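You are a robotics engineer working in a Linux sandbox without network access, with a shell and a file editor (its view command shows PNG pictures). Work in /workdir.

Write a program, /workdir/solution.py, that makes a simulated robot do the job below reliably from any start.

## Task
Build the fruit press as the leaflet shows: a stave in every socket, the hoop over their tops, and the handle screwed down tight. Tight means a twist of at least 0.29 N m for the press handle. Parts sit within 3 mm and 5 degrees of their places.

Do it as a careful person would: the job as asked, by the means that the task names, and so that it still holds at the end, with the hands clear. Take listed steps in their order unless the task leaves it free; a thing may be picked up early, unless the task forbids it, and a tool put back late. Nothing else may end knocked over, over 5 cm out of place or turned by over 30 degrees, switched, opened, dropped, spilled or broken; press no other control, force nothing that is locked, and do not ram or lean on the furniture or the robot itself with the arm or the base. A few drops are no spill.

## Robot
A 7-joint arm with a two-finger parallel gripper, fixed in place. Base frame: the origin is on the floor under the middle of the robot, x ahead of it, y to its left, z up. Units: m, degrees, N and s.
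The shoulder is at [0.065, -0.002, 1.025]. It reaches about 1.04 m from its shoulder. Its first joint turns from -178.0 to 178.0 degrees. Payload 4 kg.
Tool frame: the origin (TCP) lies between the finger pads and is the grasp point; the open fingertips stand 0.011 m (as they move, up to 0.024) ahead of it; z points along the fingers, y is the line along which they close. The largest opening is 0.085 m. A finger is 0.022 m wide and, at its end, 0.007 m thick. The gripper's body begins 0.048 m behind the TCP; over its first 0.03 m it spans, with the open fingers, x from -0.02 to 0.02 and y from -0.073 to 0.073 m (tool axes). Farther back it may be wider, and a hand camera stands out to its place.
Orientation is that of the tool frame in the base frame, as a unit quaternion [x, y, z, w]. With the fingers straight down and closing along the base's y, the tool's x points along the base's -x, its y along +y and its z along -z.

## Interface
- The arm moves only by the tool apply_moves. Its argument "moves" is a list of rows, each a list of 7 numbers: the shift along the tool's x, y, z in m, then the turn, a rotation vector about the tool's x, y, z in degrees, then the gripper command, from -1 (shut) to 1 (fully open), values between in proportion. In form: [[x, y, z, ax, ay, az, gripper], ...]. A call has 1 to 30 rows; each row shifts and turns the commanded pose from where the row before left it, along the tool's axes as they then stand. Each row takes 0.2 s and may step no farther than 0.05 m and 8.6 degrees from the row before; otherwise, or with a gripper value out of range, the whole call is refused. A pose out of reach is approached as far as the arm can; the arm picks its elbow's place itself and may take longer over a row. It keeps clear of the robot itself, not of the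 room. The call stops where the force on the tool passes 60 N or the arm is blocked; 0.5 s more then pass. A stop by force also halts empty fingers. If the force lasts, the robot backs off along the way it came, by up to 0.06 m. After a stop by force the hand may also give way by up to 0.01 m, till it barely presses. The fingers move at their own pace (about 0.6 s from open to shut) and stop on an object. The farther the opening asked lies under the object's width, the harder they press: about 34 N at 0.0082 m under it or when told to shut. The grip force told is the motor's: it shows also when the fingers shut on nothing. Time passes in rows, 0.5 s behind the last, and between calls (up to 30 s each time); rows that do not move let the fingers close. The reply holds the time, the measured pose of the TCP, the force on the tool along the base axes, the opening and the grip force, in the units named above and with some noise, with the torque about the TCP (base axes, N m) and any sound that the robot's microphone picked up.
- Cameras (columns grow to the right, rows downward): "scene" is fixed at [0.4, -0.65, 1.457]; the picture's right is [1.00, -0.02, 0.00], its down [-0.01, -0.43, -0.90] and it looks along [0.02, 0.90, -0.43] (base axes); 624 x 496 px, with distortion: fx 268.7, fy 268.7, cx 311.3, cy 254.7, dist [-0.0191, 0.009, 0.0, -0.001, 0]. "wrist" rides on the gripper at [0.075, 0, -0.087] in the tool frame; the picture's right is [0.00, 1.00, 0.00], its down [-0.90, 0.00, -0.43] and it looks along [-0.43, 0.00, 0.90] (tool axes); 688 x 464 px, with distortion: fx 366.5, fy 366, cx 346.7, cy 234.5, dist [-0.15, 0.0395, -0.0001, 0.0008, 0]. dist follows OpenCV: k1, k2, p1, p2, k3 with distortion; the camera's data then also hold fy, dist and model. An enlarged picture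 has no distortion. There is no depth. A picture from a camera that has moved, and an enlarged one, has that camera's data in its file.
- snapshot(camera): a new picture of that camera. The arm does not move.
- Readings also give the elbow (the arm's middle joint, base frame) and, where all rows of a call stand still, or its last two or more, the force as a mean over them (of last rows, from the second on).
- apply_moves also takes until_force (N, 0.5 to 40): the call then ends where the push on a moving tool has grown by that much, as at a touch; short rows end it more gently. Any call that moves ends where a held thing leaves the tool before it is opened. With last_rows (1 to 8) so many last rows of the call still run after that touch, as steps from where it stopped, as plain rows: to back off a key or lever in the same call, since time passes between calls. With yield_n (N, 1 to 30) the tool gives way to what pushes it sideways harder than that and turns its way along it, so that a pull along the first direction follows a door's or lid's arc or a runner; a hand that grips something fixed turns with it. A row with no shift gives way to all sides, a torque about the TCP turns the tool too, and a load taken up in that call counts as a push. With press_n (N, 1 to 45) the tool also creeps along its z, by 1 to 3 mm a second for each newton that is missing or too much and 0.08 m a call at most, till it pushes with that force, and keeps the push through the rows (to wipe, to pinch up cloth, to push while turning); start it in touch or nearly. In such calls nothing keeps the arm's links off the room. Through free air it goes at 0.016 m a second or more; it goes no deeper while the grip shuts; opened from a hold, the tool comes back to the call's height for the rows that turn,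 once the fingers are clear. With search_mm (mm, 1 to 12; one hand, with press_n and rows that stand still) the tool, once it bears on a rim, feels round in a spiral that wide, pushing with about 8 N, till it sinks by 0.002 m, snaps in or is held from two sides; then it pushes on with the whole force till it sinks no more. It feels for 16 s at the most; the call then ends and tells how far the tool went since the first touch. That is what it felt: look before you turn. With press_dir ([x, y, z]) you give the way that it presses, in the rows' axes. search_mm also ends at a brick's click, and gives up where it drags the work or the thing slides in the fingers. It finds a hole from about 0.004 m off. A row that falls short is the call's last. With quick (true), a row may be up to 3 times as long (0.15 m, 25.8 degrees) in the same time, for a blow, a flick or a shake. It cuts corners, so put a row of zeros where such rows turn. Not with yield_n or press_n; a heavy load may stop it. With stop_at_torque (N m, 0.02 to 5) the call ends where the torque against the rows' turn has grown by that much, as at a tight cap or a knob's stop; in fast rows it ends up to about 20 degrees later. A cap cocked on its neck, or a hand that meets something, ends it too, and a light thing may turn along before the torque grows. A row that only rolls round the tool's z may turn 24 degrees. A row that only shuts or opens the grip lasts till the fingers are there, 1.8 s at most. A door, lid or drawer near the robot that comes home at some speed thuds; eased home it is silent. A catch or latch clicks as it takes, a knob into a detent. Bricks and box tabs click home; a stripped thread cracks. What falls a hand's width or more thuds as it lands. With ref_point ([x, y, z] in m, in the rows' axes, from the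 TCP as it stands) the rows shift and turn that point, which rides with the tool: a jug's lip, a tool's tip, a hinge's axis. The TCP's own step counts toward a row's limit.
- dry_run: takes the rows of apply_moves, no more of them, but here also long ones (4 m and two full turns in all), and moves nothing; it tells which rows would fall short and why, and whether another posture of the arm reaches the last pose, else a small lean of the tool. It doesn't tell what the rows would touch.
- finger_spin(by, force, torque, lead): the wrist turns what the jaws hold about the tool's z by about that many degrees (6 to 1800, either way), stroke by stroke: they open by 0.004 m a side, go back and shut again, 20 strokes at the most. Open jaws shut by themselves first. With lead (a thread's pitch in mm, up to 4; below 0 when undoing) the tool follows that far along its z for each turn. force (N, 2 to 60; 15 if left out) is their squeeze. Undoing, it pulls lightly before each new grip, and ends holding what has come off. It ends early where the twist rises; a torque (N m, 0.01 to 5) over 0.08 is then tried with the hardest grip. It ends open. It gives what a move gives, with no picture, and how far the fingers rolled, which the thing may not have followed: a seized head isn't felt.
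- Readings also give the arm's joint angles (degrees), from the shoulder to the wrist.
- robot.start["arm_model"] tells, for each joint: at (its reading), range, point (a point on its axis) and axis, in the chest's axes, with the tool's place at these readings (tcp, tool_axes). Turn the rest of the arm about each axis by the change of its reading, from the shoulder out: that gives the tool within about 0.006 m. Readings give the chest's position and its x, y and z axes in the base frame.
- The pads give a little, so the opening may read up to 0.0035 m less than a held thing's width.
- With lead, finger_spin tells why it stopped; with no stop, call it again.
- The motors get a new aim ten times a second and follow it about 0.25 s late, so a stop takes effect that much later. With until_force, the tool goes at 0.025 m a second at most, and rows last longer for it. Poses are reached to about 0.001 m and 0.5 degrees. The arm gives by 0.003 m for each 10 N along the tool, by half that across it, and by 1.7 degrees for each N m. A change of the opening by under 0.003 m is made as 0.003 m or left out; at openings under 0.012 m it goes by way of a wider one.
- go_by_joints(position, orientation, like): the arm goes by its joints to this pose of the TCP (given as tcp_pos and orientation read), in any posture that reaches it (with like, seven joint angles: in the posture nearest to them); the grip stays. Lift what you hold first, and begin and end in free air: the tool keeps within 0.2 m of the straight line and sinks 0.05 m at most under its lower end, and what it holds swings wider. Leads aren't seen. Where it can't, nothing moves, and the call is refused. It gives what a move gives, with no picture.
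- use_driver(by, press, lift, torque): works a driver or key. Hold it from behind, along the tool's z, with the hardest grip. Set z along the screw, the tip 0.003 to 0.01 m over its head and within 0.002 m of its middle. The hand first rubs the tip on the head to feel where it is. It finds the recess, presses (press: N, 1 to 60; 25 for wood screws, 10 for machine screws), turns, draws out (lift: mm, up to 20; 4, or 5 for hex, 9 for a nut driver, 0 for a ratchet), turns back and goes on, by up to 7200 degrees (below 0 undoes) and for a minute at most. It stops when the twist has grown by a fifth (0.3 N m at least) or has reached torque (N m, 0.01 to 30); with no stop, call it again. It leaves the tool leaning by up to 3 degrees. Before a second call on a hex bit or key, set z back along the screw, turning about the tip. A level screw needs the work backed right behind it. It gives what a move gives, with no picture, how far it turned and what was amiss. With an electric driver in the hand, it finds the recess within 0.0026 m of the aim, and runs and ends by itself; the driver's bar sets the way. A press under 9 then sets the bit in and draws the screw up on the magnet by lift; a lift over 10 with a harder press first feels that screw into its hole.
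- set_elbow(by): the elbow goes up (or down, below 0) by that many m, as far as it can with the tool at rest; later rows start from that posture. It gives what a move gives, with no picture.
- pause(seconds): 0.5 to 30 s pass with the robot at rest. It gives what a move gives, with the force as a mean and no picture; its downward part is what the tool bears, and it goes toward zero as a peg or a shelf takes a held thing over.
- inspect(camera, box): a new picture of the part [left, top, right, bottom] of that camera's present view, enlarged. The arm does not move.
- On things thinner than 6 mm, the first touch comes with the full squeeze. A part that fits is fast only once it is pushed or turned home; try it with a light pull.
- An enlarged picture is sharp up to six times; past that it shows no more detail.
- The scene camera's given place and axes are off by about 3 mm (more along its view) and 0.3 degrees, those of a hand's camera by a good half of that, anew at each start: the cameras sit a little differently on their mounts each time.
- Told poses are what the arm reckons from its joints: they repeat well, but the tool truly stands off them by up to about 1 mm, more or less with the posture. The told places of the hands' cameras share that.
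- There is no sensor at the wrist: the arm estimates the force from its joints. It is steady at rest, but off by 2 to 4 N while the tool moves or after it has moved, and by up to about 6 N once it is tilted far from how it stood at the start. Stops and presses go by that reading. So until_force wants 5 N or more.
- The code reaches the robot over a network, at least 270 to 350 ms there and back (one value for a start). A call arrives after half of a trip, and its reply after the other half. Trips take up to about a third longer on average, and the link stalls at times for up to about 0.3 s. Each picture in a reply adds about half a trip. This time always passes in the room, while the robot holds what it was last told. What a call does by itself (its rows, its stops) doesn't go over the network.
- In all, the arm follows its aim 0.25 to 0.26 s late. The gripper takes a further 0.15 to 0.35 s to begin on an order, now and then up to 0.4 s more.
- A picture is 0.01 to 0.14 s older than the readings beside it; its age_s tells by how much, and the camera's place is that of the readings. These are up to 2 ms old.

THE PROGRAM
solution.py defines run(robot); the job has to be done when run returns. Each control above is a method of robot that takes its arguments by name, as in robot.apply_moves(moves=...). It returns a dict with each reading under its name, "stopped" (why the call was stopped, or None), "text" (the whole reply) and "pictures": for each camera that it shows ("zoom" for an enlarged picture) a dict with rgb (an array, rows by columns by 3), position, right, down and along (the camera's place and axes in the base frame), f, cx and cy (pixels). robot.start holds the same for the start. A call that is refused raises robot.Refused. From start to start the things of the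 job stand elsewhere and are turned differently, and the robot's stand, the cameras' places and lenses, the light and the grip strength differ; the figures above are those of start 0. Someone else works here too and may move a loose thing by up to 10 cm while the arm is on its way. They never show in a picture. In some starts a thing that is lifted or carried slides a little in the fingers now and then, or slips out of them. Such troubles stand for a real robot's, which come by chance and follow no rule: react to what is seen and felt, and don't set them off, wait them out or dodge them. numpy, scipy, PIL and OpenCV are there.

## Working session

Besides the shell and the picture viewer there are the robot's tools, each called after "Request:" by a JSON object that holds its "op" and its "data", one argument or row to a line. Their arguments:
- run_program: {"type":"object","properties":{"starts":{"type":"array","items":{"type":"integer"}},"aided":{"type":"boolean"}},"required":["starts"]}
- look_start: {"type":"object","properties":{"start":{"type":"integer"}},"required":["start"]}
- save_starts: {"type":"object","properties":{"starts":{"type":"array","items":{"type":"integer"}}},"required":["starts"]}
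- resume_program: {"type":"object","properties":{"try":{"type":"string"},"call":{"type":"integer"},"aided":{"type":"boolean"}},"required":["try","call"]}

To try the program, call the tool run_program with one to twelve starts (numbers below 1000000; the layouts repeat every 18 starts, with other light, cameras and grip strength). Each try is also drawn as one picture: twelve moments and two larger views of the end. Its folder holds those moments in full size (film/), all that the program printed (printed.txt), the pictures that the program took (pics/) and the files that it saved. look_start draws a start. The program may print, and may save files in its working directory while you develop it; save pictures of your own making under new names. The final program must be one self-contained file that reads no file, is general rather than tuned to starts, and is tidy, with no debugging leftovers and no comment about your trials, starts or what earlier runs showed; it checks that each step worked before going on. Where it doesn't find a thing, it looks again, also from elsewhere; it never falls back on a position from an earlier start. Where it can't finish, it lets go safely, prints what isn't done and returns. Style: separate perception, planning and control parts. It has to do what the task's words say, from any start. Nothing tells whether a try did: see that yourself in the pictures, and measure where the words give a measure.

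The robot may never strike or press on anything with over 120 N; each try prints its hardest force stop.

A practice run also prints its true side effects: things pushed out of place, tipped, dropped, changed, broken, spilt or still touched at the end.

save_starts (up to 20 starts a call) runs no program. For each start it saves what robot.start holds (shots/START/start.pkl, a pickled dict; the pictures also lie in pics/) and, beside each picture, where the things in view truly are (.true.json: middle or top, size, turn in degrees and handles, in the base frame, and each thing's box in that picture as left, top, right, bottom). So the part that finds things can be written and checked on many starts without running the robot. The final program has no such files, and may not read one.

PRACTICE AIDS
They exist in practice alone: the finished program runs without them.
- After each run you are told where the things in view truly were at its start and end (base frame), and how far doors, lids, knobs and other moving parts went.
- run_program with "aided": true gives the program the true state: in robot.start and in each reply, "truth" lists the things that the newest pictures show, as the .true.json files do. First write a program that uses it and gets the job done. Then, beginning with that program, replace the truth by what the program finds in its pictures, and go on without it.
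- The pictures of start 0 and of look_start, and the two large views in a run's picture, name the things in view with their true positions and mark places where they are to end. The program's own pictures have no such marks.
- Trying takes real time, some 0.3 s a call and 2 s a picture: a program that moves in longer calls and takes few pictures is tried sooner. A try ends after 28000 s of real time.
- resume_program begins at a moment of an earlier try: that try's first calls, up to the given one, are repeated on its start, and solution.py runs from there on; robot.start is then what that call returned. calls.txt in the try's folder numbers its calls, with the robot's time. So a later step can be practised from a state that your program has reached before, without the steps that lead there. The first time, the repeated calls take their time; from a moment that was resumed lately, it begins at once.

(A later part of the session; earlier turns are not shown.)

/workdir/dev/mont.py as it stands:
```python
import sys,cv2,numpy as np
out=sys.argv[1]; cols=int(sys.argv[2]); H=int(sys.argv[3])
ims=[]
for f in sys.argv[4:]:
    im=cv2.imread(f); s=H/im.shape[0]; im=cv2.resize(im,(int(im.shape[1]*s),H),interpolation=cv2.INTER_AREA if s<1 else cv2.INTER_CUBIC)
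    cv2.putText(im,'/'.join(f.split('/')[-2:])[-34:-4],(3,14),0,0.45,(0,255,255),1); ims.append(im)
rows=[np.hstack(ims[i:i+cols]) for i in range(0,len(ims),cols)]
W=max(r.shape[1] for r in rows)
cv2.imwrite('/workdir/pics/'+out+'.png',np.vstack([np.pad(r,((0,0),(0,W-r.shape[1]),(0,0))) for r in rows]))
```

```bash
cd /workdir && cat src/5_job.py; cat dev/mk.sh dev/hooks.py dev/x1.py
```

```text
# =====================================================================================
# The job
# =====================================================================================

TIGHT = 0.6


class Job:
    """Carries the steps out and checks each of them."""

    def __init__(self, robot):
        self.robot = robot
        self.arm = Arm(robot)
        self.eyes = Eyes(robot, self.arm)
        self.kin = Kinematics(robot.start)
        self.world = self.planner = self.held = None

    # ---- getting about and looking

    def travel(self, goal):
        """Takes the hand through free air to an Approach's entry."""
        if goal is None:
            raise Setback("no pose within reach is clear")
        for _ in range(4):
            solids = hand_solids(self.arm.gap) + (part_solids(self.held.kind, self.held.frame) if self.held else ())
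            stops = self.planner.route(self.arm.q, goal, solids, self.held is not None)
            if stops is None or not self.planner.allowed(goal.q):
                break
            try:
                for tool, q in stops:
                    self.swing(tool, q)
                return
            except self.robot.Refused:
                log("refused", q)  #DEV
                self.planner.barred.append(q)
        raise Setback("no clear way was found")

    def swing(self, tool, q, splits=3):
        """One straight move of the joints; one that the robot refuses is made in halves."""
        try:
            if self.arm.by_joints(tool, q):
                raise Setback("the arm was stopped on its way")
        except self.robot.Refused:
            log("  split", self.arm.q, q)  #DEV
            if not splits:
                raise
            halfway = (self.arm.q + q) / 2
            self.swing(self.kin.chain(halfway)[0], halfway, splits - 1)
            self.swing(tool, q, splits - 1)

    def in_hand(self):
        return Thing(self.held.kind, self.arm.tool @ self.held.frame)

    def look(self):
        """Takes a wide picture and brings the list of loose parts up to date. Gives it and the parts in it."""
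        view = self.eyes.wide()
        hidden = view.hidden(self.world.press_pieces() + (self.in_hand().pieces() if self.held else []))
        things = find_things(view, self.world.table, hidden)
        self.world.take_in(view, hidden, things)
        show("look", view, things, hidden)  #DEV
        return view, things

    def look_at(self, point, distance):
        self.travel(self.planner.viewpoint(point, distance, self.arm.q, self.arm.gap))
        return self.look()

    def study_pan(self):
        """Finds the pan, and measures it and the hand camera's mounting from several sides."""
        middle = spot_pan(self.eyes.scene())
        if middle is None:
            middle = spot_pan(self.eyes.wide())
        if middle is None:
            raise Setback("the pan was not found")
        self.world = World(pose(middle - Z * (RIM_TOP - 0.03)))
        self.planner = Planner(self.kin, self.world)
        away = bearing(middle - self.kin.shoulder)
        side = 1 if self.arm.q[6] > 0 else -1
        wides, closes = [], []
        for headings, distance, slant in (((125, 105, 45), 0.42, 0), ((90, 70), 0.33, 35), ((0,), 0.38, 10),
                                          ((-90, -70), 0.33, 35), ((-90, -70, -45), 0.33, 0)):
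            rim = apply(self.world.pan, Z * RIM_TOP)
            plans = (self.planner.viewpoint(rim, distance, self.arm.q, self.arm.gap, None, [away + side * heading], slant)
                     for heading in headings)
            self.travel(next(filter(None, plans), None))
            self.arm.hold_still(1)
            wide = self.eyes.wide()
            if not wides:
                around = np.vstack([circle(r, 0, 200) for r in np.arange(0.12, 0.3, 0.02)])
                around = apply(self.world.pan, around[around @ direction(away) < 0.05])
                self.eyes.white = white_balance(wide.picture, wide.project(around))
            pan = find_pan(wide, self.world.pan if wides else None)
            if pan is None:
                raise Setback("the pan was not recognised")
            self.world.pan = pan
            wides.append(wide)
            closes.append(self.eyes.enlarged(wide, apply(pan, circle(PAN_RADIUS, RIM_TOP))))
        self.eyes.mount, pan = calibrate(closes, self.world.pan)
        for view in wides + closes:
            view.remount(self.eyes.mount)
        self.world.pan = face_spout(wides, pan)
        self.world.leaflet = find_leaflet(wides, pan)
        log("mount", self.eyes.mount, "pan", P(self.world.pan), "leaflet", None if self.world.leaflet is None else P(self.world.leaflet), "white", self.eyes.white)  #DEV
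        for view in closes:  #DEV
            log("  view", P(fit_pan(view, self.world.pan, spread=(5, 5, 5, 2))[0]))  #DEV

    def survey(self):
        """Looks over the table on both sides of the pan."""
        pan = self.world.pan[:3, 3]
        back = direction(bearing(pan)) if self.world.leaflet is None else self.world.leaflet[:3, 0]
        for left, behind in ((0.38, 0.03), (0.38, -0.16), (0.0, -0.2), (-0.36, -0.16), (-0.36, 0.06)):
            self.look_at(pan + np.cross(Z, back) * left + back * behind, 0.48)
        if self.world.area is None:
            self.world.note_area()
        log("loose", [(t.kind.name, t.middle[:2].round(3).tolist()) for t in self.world.loose])  #DEV

    def pan_in(self, view, guess, reach=0.003):
        """The pan's pose as a picture shows it near a guess, and the number of edges that bear it out."""
        in_front = self.world.press_pieces(guess)[1:] + (self.in_hand().pieces() if self.held else [])
        pan, share, count = fit_pan(view, guess, reach, in_front, spread=(10, 10, 0.001, 3))
        log("  pan", (pan - guess)[:3, 3] * 1000, round(wrap(bearing(pan[:3, 0]) - bearing(guess[:3, 0])), 2), round(share, 2), count)  #DEV
        return pan, count if share > 0.6 and count > 25 else 0

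    def locate_pan(self):
        """Looks at the pan from a little way off; if it has moved, measures it anew from two sides."""
        world, found, views = self.world, [], []
        away = bearing(world.pan[:3, 3] - self.kin.shoulder)
        for headings in (None, [away + 90, away + 60], [away - 90, away - 60]):
            rim = apply(world.pan, Z * RIM_TOP)
            self.travel(self.planner.viewpoint(rim, 0.38, self.arm.q, self.arm.gap, self.held, headings, 25))
            views.append(self.eyes.wide())
            show("pan", views[-1], (), None, world.pan)  #DEV
            pan, count = self.pan_in(views[-1], world.pan)
            if count and headings is None and apart(pan, world.pan) < 0.0025:
                return views[-1]
            middle = None if count else spot_pan(views[-1])
            if middle is not None:
                middle = views[-1].on_level(views[-1].project(middle), rim[2]) - Z * RIM_TOP
                pan, count = max((self.pan_in(views[-1], pose(middle, turn(Z * yaw) @ world.pan[:3, :3]), 0.012)
                                  for yaw in range(-15, 15, 5)), key=lambda fit: fit[1])
            if not count:
                raise Setback("the pan was not found again")
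            world.pan = pan
            found.append(pan)
        world.pan = face_spout(views, rigid(np.mean(found[1:], 0)), world.built_pieces())

    def check_hold(self, view):
        """Measures how the held part sits in the fingers."""
        frame, share = fit_hold(view, self.held)
        pads, d = Z * (fingertip(self.arm.gap) - 0.01), frame @ inverse(self.held.frame)  #DEV
        log("  hold", (apply(d, pads) - pads) * 1000, turn_vector(d[:3, :3]), round(share, 2))  #DEV
        show("hold", view, [Thing(self.held.kind, view.tool @ frame)], None, self.world.pan)  #DEV
        if share > 0.6:
            self.held = Thing(self.held.kind, frame)
        return share > 0.6

    # ---- taking, bringing and letting go

    def easiest(self, things, tilts):
        """The grasp and the thing that cost least, those near the press first; or None."""
        plans = [(self.planner.grasp(thing, tilts, self.arm.q), thing) for thing in things]
        return min([pair for pair in plans if pair[0]], default=None,
                   key=lambda pair: pair[0].cost + 6 * apart(pair[1].frame, self.world.pan))

    def take(self, kind, tilts):
        """Picks up a loose part of a kind with one of the tilts, moving it to a handier place first if need be."""
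        if not self.world.of_kind(kind):
            self.survey()
        for _ in range(2):
            choice = self.easiest(self.world.of_kind(kind), tilts)
            if choice:
                return self.pick_up(*choice)
            choice = self.easiest(self.world.of_kind(kind), Planner.ANY_TILT)
            if choice is None:
                break
            self.pick_up(*choice)
            self.put_down(self.planner.handier_place(self.held, choice[1].frame[:3, :3], tilts, self.arm.q))
        raise Setback(f"no {kind.name} can be taken")

    def pick_up(self, plan, thing):
        """Goes to a part, looks whether it is still there, and lifts it."""
        kind = thing.kind
        if plan is None:
            raise Setback(f"the {kind.name} cannot be taken")
        log("take", kind.name, (thing.middle * 1000).round(), "tilt", round(180 - lean(plan.tool)), "q", plan.q.round(), "cost", round(plan.cost, 1))  #DEV
        if abs(self.arm.opening - plan.opening) > 0.002:
            self.arm.open(plan.opening)
        self.travel(plan)
        view, things = self.look()
        hidden = view.hidden(self.world.press_pieces())
        seen, share = sighting(view, kind, thing.frame, hidden, 0.006)
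        log("  seen", (seen.middle - thing.middle) * 1000, turn_vector(seen.frame[:3, :3] @ thing.frame[:3, :3].T)[2].round(1), round(share, 2))  #DEV
        show("seen", view, [seen], view.hidden())  #DEV
        self.world.forget(thing)
        rivals = [sighting(view, kind, t.frame, hidden, 0.002)[1] for t in things
                  if same_part(t, seen) and np.linalg.norm(t.middle - seen.middle) > 0.004]
        tool = seen.frame @ inverse(thing.frame) @ plan.tool
        if share < max([0.55] + rivals) or Obstacles(self.world).room(tool, hand_solids(plan.opening)) < 0:
            log("  rivals", rivals, Obstacles(self.world).room(tool, hand_solids(plan.opening)))  #DEV
            self.look_at(thing.middle, 0.42)
            raise Setback(f"the {kind.name} does not lie as it did")
        above = shifted(tool, plan.entry[:3, 3] - plan.tool[:3, 3])
        stopped = self.arm.line(shifted(above, -Z * 0.02), tool, speed=0.025, until_force=10)
        width = STAVE_THICK if kind is STAVE and abs(tool[:3, 1] @ seen.frame[:3, 1]) > 0.7 else kind.grip_width
        if stopped or not self.arm.grip(width):
            self.arm.open(plan.opening)
            self.arm.line(above)
            self.look_at(thing.middle, 0.3)
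            raise Setback(f"the fingers missed the {kind.name}")
        frame = inverse(self.arm.aim) @ seen.frame
        if kind is not HOOP:
            frame = shifted(frame, -Y * apply(frame, kind.middle)[1])
        self.held = Thing(kind, frame)
        self.arm.rise(0.04)

    def put_down(self, plan):
        """Sets the held part on the table as planned, and draws the hand back."""
        self.travel(plan)
        thing = Thing(self.held.kind, plan.tool @ self.held.frame)
        log("put", P(thing.frame), "q", plan.q.round(), "cost", round(plan.cost, 1))  #DEV
        self.check_hold(self.look()[0])
        if self.lower(thing.frame, [(0.006, 0.025), (-0.001, 0.008)], 6) > 0.005:
            self.arm.rise(0.03)
            raise Setback(f"the {thing.kind.name} met something before the table")
        self.release(plan.opening)
        self.world.loose.append(thing)
        self.arm.line(shifted(self.arm.aim @ pose(-Z * 0.04), Z * 0.04))

    def bring(self, seat, offset, yaws, opening=None):
        """Carries the held part to an offset from a seat in the pan's frame, and checks pan and hold there.

        Gives the seat in the base frame, turned by the chosen one of the yaws, and the opening to let go with.
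        """
        world = self.world
        for located in (False, True):
            plan = self.planner.placement(self.held, world.pan @ seat, offset, yaws, self.arm.q, opening)
            self.travel(plan)
            log("bring", self.held.kind.name, "q", plan.q.round(), "cost", round(plan.cost, 1))  #DEV
            chosen = plan.tool @ self.held.frame
            view = self.eyes.wide()
            self.check_hold(view)
            pan, count = self.pan_in(view, world.pan)
            if count > 70 and apart(pan, world.pan) < 0.0025:
                return pan @ inverse(world.pan) @ chosen, plan.opening
            in_front = self.in_hand().pieces() + [apply(world.pan, PAN_PIECES[1])]
            if located or (count <= 70 and wood_in_place(view, world.press_parts(), in_front)):
                return chosen, plan.opening
            self.locate_pan()

    def release(self, opening):
        self.arm.open(opening)
        self.held = None

    def over(self, seat, height):
        """The tool pose that holds the part at a height over a seat."""
        return shifted(seat, Z * height) @ inverse(self.held.frame)

    def height_over(self, seat):
        return (self.in_hand().frame - seat)[2, 3]

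    def lower(self, seat, legs, force):
        """Lowers the held part toward a seat by (height, speed) legs, until it bears. Gives the height left."""
        heights, speeds = zip(*legs)
        self.arm.line(*[self.over(seat, height) for height in heights], speed=speeds, until_force=force)
        log("  down", P(inverse(seat) @ self.in_hand().frame), self.arm.force)  #DEV
        return self.height_over(seat)

    def fit_in(self, seat, legs, force, home):
        """Lowers the held part to less than home over its seat, feeling for the way wherever it bears before that.

        Gives the height left. Where it finds no way, it lifts the part off again.
        """
        hover = self.arm.aim[2, 3]
        seat = shifted(seat, SPOIL())  #DEV
        height = self.lower(seat, legs, force)
        for _ in range(4):
            if not home < height < legs[0][0]:
                break
            self.arm.feel_in(9)
            log("  felt", P(inverse(seat) @ self.in_hand().frame), (self.in_hand().frame - seat)[:3, 3] * 1000, self.arm.force)  #DEV
            if self.height_over(seat) > height - 0.0015:
                break
            seat = shifted(seat, (self.in_hand().frame - seat)[:3, 3] * [1, 1, 0])
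            self.arm.rise(0.003, speed=0.02)
            log("  eased", (self.arm.aim - self.arm.tool)[:3, 3] * 1000, self.arm.force)  #DEV
            height = self.lower(seat, legs[-1:], force)
        if height > home:
            self.arm.rise(hover - self.arm.aim[2, 3], speed=0.05)
            raise Setback(f"the {self.held.kind.name} did not go home")
        return height

    def peck_in(self, seat, mouth):
        """Lowers the held stave into a socket of that depth; where it bears on the mouth, tries again beside it."""
        seat = shifted(seat, SPOIL())  #DEV
        for aside in [0 * X, *(direction(angle) * 0.0018 for angle in (90, 270, 0, 180))]:
            target = seat @ pose(aside)
            height = self.lower(target, [(mouth + 0.004, 0.025), (-0.004, 0.01)], 10)
            if height < 0.008:
                return
            self.arm.rise(0.006, speed=0.03)
            if height > mouth + 0.003:
                break
        self.arm.rise(0.008)
        raise Setback("the stave did not go into its socket")

    # ---- the steps

    def thread_on(self, kind):
        """Lowers a plate, block or collar down the spindle onto what is there."""
        place = pose(Z * self.world.stack_height())
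        top = SPINDLE_TOP - place[2, 3]
        if self.held is None:
            tilts = (0, 15, 30, 36, 42, 50, 56, 62)
            self.take(kind, self.planner.usable_tilts(kind, self.world.pan @ place, top + 0.02, tilts, self.arm.q))
        seat, opening = self.bring(place, Z * (top + 0.02), Planner.HEADINGS)
        self.fit_in(seat, [(top + 0.005, 0.025), (-0.003, 0.01)], 7, 0.004)
        self.release(opening)
        self.world.built.append(Thing(kind, place))
        self.arm.line(self.arm.aim @ pose(-Z * 0.07))
        log("  clear", (self.arm.aim - self.arm.tool)[:3, 3] * 1000)  #DEV

    def set_stave(self, index):
        """Stands a stave on its end, takes it again by its top and puts it into a socket."""
        def standing():
            return [t for t in self.world.of_kind(STAVE) if lean(t.frame) < 20]

        if self.held is None and not standing():
            self.take(STAVE, {35: 0.0, 30: 0.1, 40: 0.1, 25: 0.4, 45: 0.3, 52: 0.8})
            if self.held.frame[0, 2] > 0:
                self.held = Thing(STAVE, self.held.frame @ turned_about(STAVE.middle, X * 180))
        if self.held is not None and self.held.frame[2, 2] > -0.93:
            self.put_down(self.planner.standing_place(self.held, self.arm.q))
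        if self.held is None:
            self.pick_up(self.planner.grasp(standing()[0], {}, self.arm.q), standing()[0])
        depth = RING_TOP - PAN_FLOOR
        log("socket", index)  #DEV
        seat, opening = self.bring(socket_pose(index), Z * (depth + 0.014) - Y * 0.022, (0, 180), STAVE_THICK + 0.008)
        self.peck_in(seat, depth)
        self.release(opening)
        self.world.built.append(Thing(STAVE, socket_pose(index)))
        self.arm.rise(0.04)

    def lay_hoop(self):
        """Lays the hoop over the staves' tops."""
        place = pose(Z * HOOP_SEAT)
        rise = SPINDLE_TOP + 0.018 - HOOP_SEAT
        if self.held is None:
            tilts = (20, 30, 40, 50, 58)
            self.take(HOOP, self.planner.usable_tilts(HOOP, self.world.pan @ place, rise, tilts, self.arm.q))
        seat, opening = self.bring(place, Z * rise, Planner.HEADINGS, HOOP.grip_width + 0.008)
        self.fit_in(seat, [(0.022, 0.025), (-0.003, 0.006)], 8, 0.003)
        self.release(opening)
        self.world.built.append(Thing(HOOP, place))
        self.arm.line(self.arm.aim @ pose(-Z * 0.07), speed=0.06)
        show("after", self.eyes.wide(), self.world.press_parts()[-1:], None, self.world.pan)  #DEV

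    def start_handle(self):
        """Sets the handle on the spindle's thread and gives it its first half turn."""
        world = self.world
        place = pose(Z * world.stack_height())
        top = SPINDLE_TOP - place[2, 3]
        if self.held is None:
            self.take(HANDLE, {0: 0.0})
        heading = bearing(world.pan[:3, 3] - self.kin.shoulder) + 90
        yaw = heading - bearing(attitude(0) @ self.held.frame[:3, 0]) - bearing(world.pan[:3, 0])
        seat, _ = self.bring(place, Z * (top + 0.02), [yaw])
        height = self.fit_in(seat, [(top + 0.004, 0.025), (0.004, 0.005)], 5, THREAD_LENGTH + 0.004)
        self.arm.roll(180, 6, THREAD_PITCH, self.held.frame @ pose(rotation=turn(X * 180)), stop_at_torque=0.4)
        log("  started", P(inverse(seat) @ self.in_hand().frame), self.arm.force)  #DEV
        yaw = bearing(self.in_hand().frame[:3, 0]) - bearing(world.pan[:3, 0])
        self.release(HANDLE.grip_width + 0.012)
        world.built.append(Thing(HANDLE, pose(place[:3, 3] + Z * (height - THREAD_PITCH / 2), turn(Z * yaw))))
        self.arm.rise(0.03)

    def grip_handle(self):
        """Winds the wrist back above the handle on the spindle, and takes it by its hub."""
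        world, arm = self.world, self.arm
        handle = world.press_parts()[-1]
        away = bearing(world.pan[:3, 3] - self.kin.shoulder)
        heading = away + 90 + wrap(bearing(handle.frame[:3, 0]) - away - 90 + 40, 180) - 40
        tool = pinch(handle.middle, heading, 0, HANDLE.grip_width, handle.frame[2, 3] + 0.005)
        back = (heading - bearing(arm.aim[:3, 0]) + 20) % 360 - 20
        if abs(back) > 1:
            arm.roll(-back, 23)
        if arm.line(shifted(tool, Z * 0.024), tool, speed=0.025, until_force=8) or not arm.grip(HANDLE.grip_width):
            arm.open(HANDLE.grip_width + 0.012)
            arm.line(shifted(tool, Z * 0.03))
            raise Setback("the fingers missed the handle's hub")
        return heading - away + 90

    def screw_handle(self):
        """Turns the handle down, stroke by stroke, until it twice withstands the tightening torque."""
        world, arm = self.world, self.arm
        for _ in range(16):
            stroke = self.grip_handle()
            before = arm.aim
            tight = (arm.roll(stroke, 12, THREAD_PITCH * stroke / 360, stop_at_torque=0.25)
                     and arm.roll(50, 2, stop_at_torque=TIGHT) and arm.roll(44, 2, stop_at_torque=TIGHT))
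            turned = (bearing(before[:3, 0]) - bearing(arm.aim[:3, 0]) + 10) % 360 - 10
            frame = turned_about(np.zeros(3), -Z * turned) @ world.built[-1].frame
            frame[2, 3] = max(frame[2, 3] - THREAD_PITCH * turned / 360, world.stack_height())
            world.built[-1].frame = frame
            log("  stroke", round(turned), tight, P(frame), arm.force, (arm.aim - arm.tool)[:3, 3] * 1000, arm.q)  #DEV
            if tight: show("tight", self.eyes.wide(), world.press_parts()[-1:], None, world.pan)  #DEV
            arm.open(HANDLE.grip_width + 0.012)
            arm.rise(0.028)
            if tight:
                return
        raise Setback("the handle did not get tight")

    def socket_order(self):
        """The leaflet's two halves, the one away from the spout first, each from its far end on."""
        order = []
        for half in ([9, 10, 11, 0, 1, 2], [3, 4, 5, 6, 7, 8]):
            source = np.mean([t.middle for t in self.world.of_kind(STAVE)], 0) + self.kin.shoulder
            ends = [np.linalg.norm(apply(self.world.pan, socket_pose(i)[:3, 3]) - source / 2) for i in half]
            order += half if ends[0] > ends[-1] else half[::-1]
        return order

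    def attempt(self, step, *args):
        """Carries a step out, trying it again after a setback."""
        for _ in range(5):
            try:
                step(*args)
                mark(self, f"{len(self.world.built):02d}")  #DEV
                return
            except (Setback, self.robot.Refused) as setback:
                trouble = setback
                log("SETBACK", step.__name__, setback)  #DEV
                mark(self, f"setback{_S['n']}")  #DEV
            if isinstance(trouble, Slipped) and self.held is not None:
                place = self.in_hand().middle
                self.held = None
                self.arm.open(0.05)
                self.look_at(np.r_[place[:2], self.world.table], 0.45)
        raise trouble

    def build(self):
        self.attempt(self.study_pan)
        self.attempt(self.survey)
        for kind in (PLATE, BLOCK, BLOCK, BLOCK):
            self.attempt(self.thread_on, kind)
        for index in self.socket_order():
            if len(self.world.built) >= LIMIT: return  #DEV
            self.attempt(self.set_stave, index)
        self.attempt(self.lay_hoop)
        self.attempt(self.thread_on, COLLAR)
        self.attempt(self.start_handle)
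        self.attempt(self.screw_handle)
        self.arm.rise(0.05)
#!/bin/bash
cd /workdir; cat src/[0-9]_*.py dev/hooks.py dev/$1.py > solution.py; python3 -c "import solution"
import pickle, time, os
np.set_printoptions(precision=2, suppress=True, linewidth=200)
_S = dict(n=0, t=0.0, t0=time.time(), f=None)
def log(*a):
    if _S['f'] is None: _S['f'] = open('log.txt', 'a')
    print(f"[{_S['n']} {_S['t']:.0f}s]", *a, file=_S['f'], flush=True)
def P(f):
    return f"{(f[:3,3]*1000).round(1)} yaw {bearing(f[:3,0]):.1f} lean {lean(f):.1f}"
def show(name, view, things=(), hidden=None, pan=None):
    im = view.picture['rgb'][..., ::-1].copy()
    if hidden is not None: cv2.drawContours(im, cv2.findContours(hidden.astype(np.uint8), cv2.RETR_LIST, cv2.CHAIN_APPROX_NONE)[0], -1, (255, 0, 0), 1)
    pts = [(apply(t.frame, outline(view, t.kind, t.frame)[0]), (0, 255, 0)) for t in things]
    if pan is not None: pts.append((apply(pan, pan_edges()[0]), (255, 255, 0)))
    for Q, c in pts:
        for u in view.project(Q): cv2.circle(im, tuple(int(v) for v in np.round(u)), 0, c, -1)
    os.makedirs('d', exist_ok=True)
    cv2.imwrite(f"{_S['n']:04d}_{name}.jpg", im, [1, 92])
def _state(job):
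    w = job.world
    if w is None: return None
    T = lambda L: [(t.kind.name, t.frame, t.doubt) for t in L]
    return dict(pan=w.pan, leaflet=w.leaflet, area=w.area, loose=T(w.loose), built=T(w.built), held=T([job.held] if job.held else []),
                carry=rigid(np.median(job.eyes.tool_from_camera, 0)) if job.eyes.tool_from_camera else np.eye(4), aim=job.arm.aim, mount=job.eyes.mount, white=job.eyes.white, opening=job.arm.opening, held_width=job.arm.held_width, tool=job.arm.tool, gap=job.arm.gap, q=job.arm.q,
                reading={k: v for k, v in job.arm.reading.items() if k != 'pictures'})
def _restore(job, s):
    K = {k.name: k for k in KINDS}; T = lambda L: [Thing(K[n], f, d) for n, f, d in L]
    w = job.world = World(s['pan']); w.leaflet, w.area, w.loose, w.built = s['leaflet'], s['area'], T(s['loose']), T(s['built'])
    job.planner = Planner(job.kin, w); job.held = (T(s['held']) + [None])[0]
    job.eyes.mount, job.eyes.white, job.arm.opening, job.arm.held_width = s['mount'], s['white'], s['opening'], s['held_width']
    job.arm.reading = s['reading']; job.arm.aim = s.get('aim', s['tool']); job.eyes.tool_from_camera = [s['carry']] * 9 if 'carry' in s else []
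def mark(job, name):
    log('MARK', name); pickle.dump(_state(job), open(f'state_{name}.pkl', 'wb'))
class Spy:
    def __init__(s, robot): s._r = robot; s.start = robot.start; s.Refused = robot.Refused; s.job = None; s.f = open('trace.txt', 'w'); s.truth = None
    def __getattr__(s, name):
        def call(**kw):
            r = getattr(s._r, name)(**kw); _S['n'] += 1; _S['t'] = r.get('time_s', _S['t'])
            k = {a: (b if a != 'moves' else (len(b), (np.sum(b, 0)[:6] * [1e3, 1e3, 1e3, 1, 1, 1]).round(1).tolist(), round(b[-1][6], 2))) for a, b in kw.items() if a not in ('position', 'orientation', 'like')}
            print(_S['n'], _S['t'], name, k, '->', *[r.get(x) for x in ('tcp_pos', 'force', 'moment', 'finger_gap', 'grasp_force', 'joint angles') if x in r], file=s.f, flush=True)
            known = ('time_s', 'tcp_pos', 'orientation', 'force', 'mean force', 'moment', 'finger_gap', 'grasp_force', 'joint angles', 'elbow', 'joints allow', 'chest', 'pictures')
            extra = [l for l in r['text'].split('\n') if not l.startswith(known)]
            if extra and name not in ('snapshot', 'inspect'): log('   !', name, ' | '.join(extra).replace("the force on the tool changed by as much as was asked; the commanded pose now lies on the row's line, as far along as the tool got", 'touch')[:300])
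            if r.get('pictures'): s.truth = r.get('truth')
            for pic in r.get('pictures', {}).values():
                d = {a: b for a, b in pic.items() if a != 'rgb'}; d['png'] = cv2.imencode('.png', pic['rgb'])[1]; d['state'] = _state(s.job); d['truth'] = r.get('truth')
                pickle.dump(d, open(f"{_S['n']:04d}.pkl", 'wb'))
            return r
        return call
def begin(robot, state=None, layout=None):
    spy = Spy(robot)
    if state: spy.start = pickle.load(open(f'/workdir/shots/{layout}/start.pkl', 'rb'))
    job = spy.job = Job(spy)
    if state: _restore(job, pickle.load(open(state, 'rb')))
    return job
def side(job, name, pts):
    v = View(job.robot.start['pictures']['scene'])
    show(name, View(job.robot.inspect(camera='scene', box=v.box_around(pts))['pictures']['zoom']))
def SPOIL(): return np.zeros(3)
LIMIT=99
def run(robot):
    job=begin(robot); log('wall',time.strftime('%H:%M:%S'))
    try: job.build()
    except Exception as e:
        import traceback; log('GAVE UP',traceback.format_exc()); print('GAVE UP',repr(e))
    log('END wall',time.strftime('%H:%M:%S'),'cpu',time.process_time())
    print('real',round(time.time()-_S['t0']),'built',len(job.world.built))
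```

```bash
cd /workdir && sed -n 303,316p src/3_planning.py; cat dev/lib.py dev/sub.py dev/sb.sh dev/lg.sh dev/x2.py; ls runs | tail -30; nproc; df -h /workdir | tail -1
```

```text
                       cost + 40 * abs(back - 0.022) + 80 * (0.014 - play))
        elif kind is HOOP:
            for heading, (tilt, cost), side in itertools.product(self.HEADINGS, tilts.items(), (90, -90)):
                wall = middle + direction(heading + side) * (HOOP_OUTER + HOOP_INNER) / 2
                yield pinch(wall, heading, tilt, kind.grip_width, table + 0.003), kind.grip_width + 0.022, cost
        else:
            floor = table + {PLATE: 0.016, BLOCK: 0.014, COLLAR: 0.002, HANDLE: 0.005}[kind]
            headings = bearing(thing.frame[:3, 0]) + np.array([0, 180]) if kind is HANDLE else self.HEADINGS
            for heading, (tilt, cost), play in itertools.product(headings, tilts.items(), (0.018, 0.010)):
                yield (pinch(middle, heading, tilt, kind.grip_width, floor), kind.grip_width + play,
                       cost + 60 * (0.018 - play))

    def usable_tilts(self, kind, seat, rise, tilts, q):
        """Those of the tilts with which the hand can also bring a round part down to its seat, with their costs.
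import glob,pickle,json,sys,time
for _f in sorted(glob.glob('/workdir/src/[0-9]_*.py')): exec(compile(open(_f).read(),_f,'exec'))
np.set_printoptions(precision=2,suppress=True,linewidth=170)
def ld(f):
    d=pickle.load(open(f,'rb'))
    if 'png' in d: d['rgb']=cv2.imdecode(d['png'],1)
    return d
def draw(view,things=(),hidden=None,pan=None,im=None):
    im=view.picture['rgb'][...,::-1].copy() if im is None else im
    if hidden is not None: cv2.drawContours(im,cv2.findContours(hidden.astype(np.uint8),cv2.RETR_LIST,cv2.CHAIN_APPROX_NONE)[0],-1,(255,0,0),1)
    pts=[apply(t.frame,outline(view,t.kind,t.frame)[0]) for t in things]
    if pan is not None: pts.append(apply(pan,pan_edges()[0]))
    for P in pts:
        for u in view.project(P): cv2.circle(im,tuple(int(v) for v in np.round(u)),0,(0,255,0),-1)
    for t in things: cv2.putText(im,t.kind.name[:2],tuple(int(v) for v in view.project(t.middle)),0,0.4,(255,255,0),1)
    return im
def sheet(ims,cols,name='m',s=1.0):
    H=max(i.shape[0] for i in ims); W=max(i.shape[1] for i in ims)
    ims=[np.pad(i,((0,H-i.shape[0]),(0,W-i.shape[1]),(0,0))) for i in ims]
    ims+= [0*ims[0]]*(-len(ims)%cols)
    im=np.vstack([np.hstack(ims[i:i+cols]) for i in range(0,len(ims),cols)])
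    cv2.imwrite(f'/workdir/pics/{name}.png',cv2.resize(im,None,fx=s,fy=s,interpolation=cv2.INTER_AREA))
def truth(s):
    th={}
    for c in ['scene','wrist']:
        for t in json.load(open(f'/workdir/shots/{s}/pics/000_{c}.true.json'))['things']: th[(t['name'],tuple(t['centre']))]=t
    return list(th.values())
K={k.name:k for k in KINDS}
def vw(f):
    d=ld(f); s=d['state']
    return View(d,s['white'],s['mount'],told_camera(d)@s['carry'] if 'carry' in s else s['tool'],s['gap']),s
def dhold(a,b,gap):
    pads=Z*(fingertip(gap)-0.01); d=a@inverse(b); return np.r_[(apply(d,pads)-pads)*1000,turn_vector(d[:3,:3])]
def world_of(s,layout):
    T=lambda L:[Thing(K[n],f,d) for n,f,d in L]
    w=World(s['pan']); w.leaflet,w.area,w.loose,w.built=s['leaflet'],s['area'],T(s['loose']),T(s['built'])
    kin=Kinematics(ld(f'/workdir/shots/{layout}/start.pkl'))
    return w,Planner(kin,w)
def plot(w,hands=(),extra=(),size=500):
    c=w.pan[:2,3]; k=size/1.3; im=np.full((size,size,3),255,np.uint8)
    px=lambda P:np.round(np.stack([size/2-(P[...,1]-c[1])*k,size*0.4-(P[...,0]-c[0])*k],-1)).astype(np.int32)
    def poly(P,col,fill=False):
        h=cv2.convexHull(px(P)); cv2.fillPoly(im,[h],col) if fill else cv2.polylines(im,[h],True,col,1)
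    if w.area is not None: poly(w.area[:,0],(200,200,200))
    for P in w.press_pieces(): poly(P,(0,0,200))
    for t in w.loose:
        for P in t.pieces(): poly(P,(40,110,160),True)
    if w.leaflet is not None: poly(apply(w.leaflet,corners((0,-.21,0),(.17,.21,0))),(0,160,0))
    for tool,gap in hands:
        for sd in hand_solids(gap): poly(apply(tool,sd.vertices()),(80,80,80))
    for t in extra:
        for P in t.pieces(): poly(P,(255,0,0),True)
    cv2.circle(im,tuple(int(v) for v in px(np.array([0.06,0]))),12,(0,0,0),1)
    return im
def last(run,s,first=False):
    fs=sorted(glob.glob(f'/workdir/runs/{run}_start{s}/state_setback*.pkl'),key=lambda f:int(f.split('setback')[1][:-4]))
    st=ld(fs[0 if first else -1]); w,pl=world_of(st,s%18); held=[Thing(K[n],f) for n,f,_ in st['held']]
    return st,w,pl,(held+[None])[0]
def sub(p,old,new):
    s=open(p).read(); assert s.count(old)==1,(p,old,s.count(old)); open(p,'w').write(s.replace(old,new))
def swap(p,first,after,new):
    s=open(p).read(); i=s.index(first); j=s.index(after,i+1) if after else len(s); open(p,'w').write(s[:i]+new+s[j:])
G,P,L,C,J=[f'/workdir/src/{n}.py' for n in ('1_geometry','2_perception','3_planning','4_control','5_job')]
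#!/bin/bash
cd /workdir; for d in $(ls -dv runs/$1_*); do echo "== $d splits $(grep -c split $d/log.txt) $(grep END $d/log.txt | sed 's/END wall//' | cut -c1-40)"; grep -E "SETBACK|left the tool|heard|sound|thud|crack|blocked|short|rivals" $d/log.txt | cut -c1-150 | uniq -f2 -c | sed 's/^ *//;s/SETBACK //' ; done
#!/bin/bash
# lg.sh RUN START FROM TO
awk -v a=$3 -v b=$4 '{n=substr($1,2)+0; if(n>=a&&n<=b)print}' /workdir/runs/$1_start$2/log.txt | grep -v "MARK\|split" | sed 's/; the commanded pose is now the measured one//; s/apply_moves //; s/the tool went since the first touch/went/; s/the torque grew by the amount asked/TORQUE/; s/it sank and bears again, or is held from two sides/sank/' | cut -c1-${5:-170}
LIMIT=99
def run(robot):
    job=begin(robot,'/workdir/runs/017_start2/state_setback95.pkl',2)
    arm=job.arm; kin=job.kin
    plan=job.planner.standing_place(job.held,arm.q)
    q0=arm.q; t0=arm.aim
    def go(name,t,q):
        try:
            arm.by_joints(t,q); log(name,'OK',arm.q,q,arm.tool[:3,3]); return True
        except robot.Refused as e: log(name,'refused',e,q,t[:3,3]); return False
    for up in (0,0.01,0.02,0.04,0.06,0.1,0.15):
        t=shifted(plan.entry,Z*up)
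        if go(f'up {up}',t,kin.follow(plan.q,[t])[0]): break
    else:
        for s in (0.9,0.8,0.7,0.6,0.5,0.4,0.3,0.2,0.1):
            q=q0+(plan.q-q0)*s
            if go(f'share {s}',kin.chain(q)[0],q): break
    go('goal',plan.entry,plan.q)
    go('back',t0,q0)
    go('goal',plan.entry,plan.q)
019_start0
019_start1
019_start10
019_start11
019_start12
019_start2
019_start3
019_start5
019_start6
019_start7
019_start8
019_start9
020_start0
020_start12
020_start2
020_start3
020_start8
020_start9
021_start0
021_start12
021_start13
021_start14
021_start15
021_start16
021_start17
021_start4
021_start5
021_start6
021_start8
021_start9
2
/dev/vda        252G  3.6G   78G   5% /
```

View /workdir/start0/pics/000_scene.png

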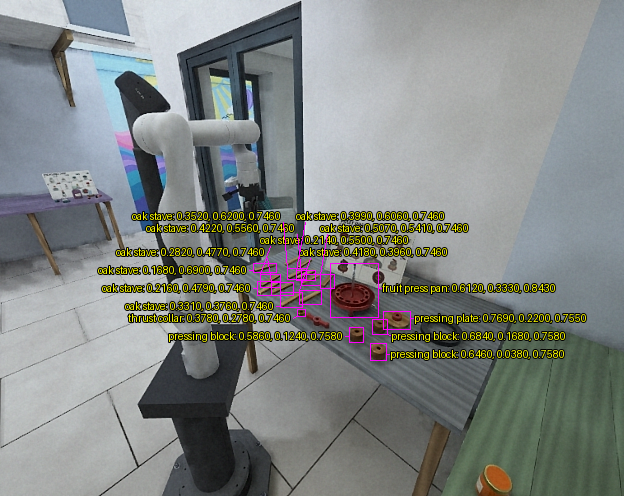

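```bash
cd /workdir && for s in 15 17 9 16; do echo == $s; awk '/take hoop/{f=1} f' runs/021_start$s/log.txt | grep -v "MARK\|split" | head -24 | cut -c1-150; done
```

```text
== 15
[420 976s] take hoop [884. 283. 751.] tilt 30 q [22. 70.  0. 34. -6. 46. 11.] cost 1.4
[425 986s]   seen [1.32 1.96 0.  ] -0.0 0.49
[425 986s]   rivals [] 0.02058082444596975
[427 989s] SETBACK lay_hoop the hoop does not lie as it did
[437 1011s] loose [('collar', [0.504, 0.155]), ('handle', [0.555, 0.236]), ('hoop', [0.885, 0.283])]
[437 1011s] take hoop [885. 283. 751.] tilt 30 q [ 18.  70.   0.  35. -18.  49.  36.] cost 1.3
[439 1014s]   seen [-0.27  1.23  0.  ] 0.0 0.5
[439 1014s]   rivals [] 0.03193950681976969
[441 1018s] SETBACK lay_hoop the hoop does not lie as it did
[451 1039s] loose [('collar', [0.504, 0.154]), ('handle', [0.555, 0.235]), ('hoop', [0.885, 0.283])]
[451 1039s] take hoop [885. 283. 751.] tilt 30 q [ 18.  70.   0.  35. -18.  49.  36.] cost 1.3
[453 1042s]   seen [-0.05  1.66  0.  ] 0.0 0.54
[453 1042s]   rivals [] 0.031918417337834334
[455 1045s] SETBACK lay_hoop the hoop does not lie as it did
[465 1068s] loose [('collar', [0.504, 0.155]), ('handle', [0.555, 0.236])]
[465 1068s] SETBACK lay_hoop no hoop can be taken
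[475 1088s] loose [('collar', [0.504, 0.155]), ('handle', [0.556, 0.235]), ('hoop', [0.885, 0.284])]
[475 1088s] take hoop [885. 284. 751.] tilt 30 q [ 18.  70.   0.  35. -18.  49.  36.] cost 1.3
[477 1091s]   seen [-0.26  1.15  0.  ] -0.0 0.54
[477 1091s]   rivals [] 0.03182721574799324
[479 1094s] SETBACK lay_hoop the hoop does not lie as it did
[479 1094s] GAVE UP Traceback (most recent call last):
  File "solution.py", line 1933, in run
    try: job.build()
== 17
[439 999s] take hoop [ 691. -465.  750.] tilt 30 q [-29.  60.   0.  59.  15.  33. -27.] cost 1.2
[443 1007s]   seen [2.57 0.3  0.  ] -0.0 0.55
[443 1007s]   rivals [] 0.04
[445 1010s] SETBACK lay_hoop the hoop does not lie as it did
[455 1032s] loose [('handle', [0.424, -0.045]), ('collar', [0.408, -0.403])]
[455 1032s] SETBACK lay_hoop no hoop can be taken
[465 1055s] loose [('handle', [0.424, -0.045]), ('collar', [0.408, -0.403])]
[465 1055s] SETBACK lay_hoop no hoop can be taken
[475 1077s] loose [('handle', [0.424, -0.045]), ('collar', [0.408, -0.403])]
[475 1077s] SETBACK lay_hoop no hoop can be taken
[485 1100s] loose [('handle', [0.424, -0.045]), ('collar', [0.408, -0.403])]
[485 1100s] SETBACK lay_hoop no hoop can be taken
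[485 1100s] GAVE UP Traceback (most recent call last):
  File "solution.py", line 1933, in run
    try: job.build()
         ~~~~~~~~~^^
  File "solution.py", line 1867, in build
    self.attempt(self.lay_hoop)
    ~~~~~~~~~~~~^^^^^^^^^^^^^^^
  File "solution.py", line 1857, in attempt
    raise trouble
  File "solution.py", line 1845, in attempt
    step(*args)
    ~~~~^^^^^^^
== 9
[436 991s] take hoop [833. 162. 751.] tilt 30 q [ 20.  61.   0.  55.  17.  37. -31.] cost 1.2
[440 999s]   seen [1.6  0.72 0.  ] 0.0 0.44
[440 999s]   rivals [] 0.04
[442 1002s] SETBACK lay_hoop the hoop does not lie as it did
[442 1002s] take hoop [835. 163. 751.] tilt 30 q [ 20.  62.   0.  54.  17.  37. -31.] cost 1.0
[444 1006s]   seen [0.79 0.1  0.  ] 0.0 0.51
[444 1006s]   rivals [] 0.04
[446 1010s] SETBACK lay_hoop the hoop does not lie as it did
[446 1010s] take hoop [835. 163. 751.] tilt 30 q [ 20.  62.   0.  54.  17.  37. -31.] cost 1.0
[448 1013s]   seen [0.59 0.35 0.  ] 0.0 0.54
[448 1013s]   rivals [] 0.04
[450 1017s] SETBACK lay_hoop the hoop does not lie as it did
[450 1017s] take hoop [834. 163. 751.] tilt 30 q [ 20.  62.   0.  54.  17.  37. -31.] cost 1.0
[452 1021s]   seen [1.12 0.12 0.  ] 0.0 0.55
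[457 1034s] bring hoop q [ 54.  43.   0.  60.  31.  80. -98.] cost 1.7
[458 1034s]   hold [ 1.47  0.02 -0.  ] [-0.11 -0.52 -0.14] 0.98
[458 1034s]   pan [0. 0. 0.] 0.0 0.0 0
[458 1034s]   wood 16779 0.96
[460 1043s]   down [-0.   0.2 -0.3] yaw 0.2 lean 0.3 [1.1 0.5 5.6]
[463 1048s] take collar [720. 103. 747.] tilt 0 q [  9.  62.   0.  47.  -0.  71. -99.] cost 0.6
[467 1057s]   seen [-0.1  -0.26  0.  ] 0.0 0.87
[472 1068s] bring collar q [  37.   35.    0.   67.   -0.   78. -103.] cost 1.9
[473 1068s]   hold [1.38 0.27 0.19] [-0.06  1.07 -0.  ] 0.87
[473 1068s]   pan [ 0.13  0.21 -0.  ] 0.0 1.0 30
== 16
[430 1001s] take hoop [ 750. -364.  751.] tilt 30 q [-18.  62.   0.  54.  21.  39. -40.] cost 1.2
[434 1009s]   seen [1.79 0.19 0.  ] -0.0 0.52
[434 1009s]   rivals [] 0.04
[436 1012s] SETBACK lay_hoop the hoop does not lie as it did
[446 1033s] loose [('hoop', [0.751, -0.364]), ('collar', [0.538, -0.21]), ('handle', [0.451, -0.152])]
[446 1033s] take hoop [ 751. -364.  751.] tilt 30 q [-25.  56.   0.  67.  30.  35. -57.] cost 1.2
[448 1036s]   seen [-0.89 -0.16  0.  ] -0.0 0.51
[448 1036s]   rivals [] 0.04
[450 1040s] SETBACK lay_hoop the hoop does not lie as it did
[460 1058s] loose [('hoop', [0.751, -0.364]), ('collar', [0.537, -0.21]), ('handle', [0.451, -0.152])]
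[460 1058s] take hoop [ 751. -364.  751.] tilt 30 q [-25.  56.   0.  67.  30.  35. -57.] cost 1.2
[462 1062s]   seen [-0.46 -0.21  0.  ] -0.0 0.52
[462 1062s]   rivals [] 0.04
[464 1066s] SETBACK lay_hoop the hoop does not lie as it did
[474 1084s] loose [('collar', [0.537, -0.21]), ('handle', [0.45, -0.152]), ('hoop', [0.752, -0.364])]
[474 1084s] take hoop [ 752. -364.  751.] tilt 30 q [-25.  56.   0.  67.  30.  35. -57.] cost 1.2
[476 1088s]   seen [-1.   -0.19  0.  ] -0.0 0.56
[481 1100s] bring hoop q [ 11.  23.   0.  95.  33.  47. -72.] cost 1.7
[482 1100s]   hold [ 0.55 -0.14 -0.5 ] [ 0.19 -0.03  0.16] 0.9
[482 1100s]   pan [0. 0. 0.] 0.0 0.0 0
[482 1100s]   wood 16747 0.96
[484 1109s]   down [ 0.4 -0.3 -0.5] yaw 0.0 lean 0.3 [-1.  -0.8  4.2]
[487 1113s] take collar [ 537. -210.  747.] tilt 0 q [-24.  43.   0.  89.  -0.  48. -81.] cost 0.5
[491 1122s]   seen [-0.63  0.64  0.  ] 0.0 0.84
```

```bash
cd /workdir/runs && python3 ../dev/mont.py m 3 400 021_start15/0425_seen.jpg 021_start17/0443_seen.jpg 021_start9/0440_seen.jpg 021_start15/0427_look.jpg 021_start17/0445_look.jpg 021_start16/0436_look.jpg
```

```text
(no output)
```

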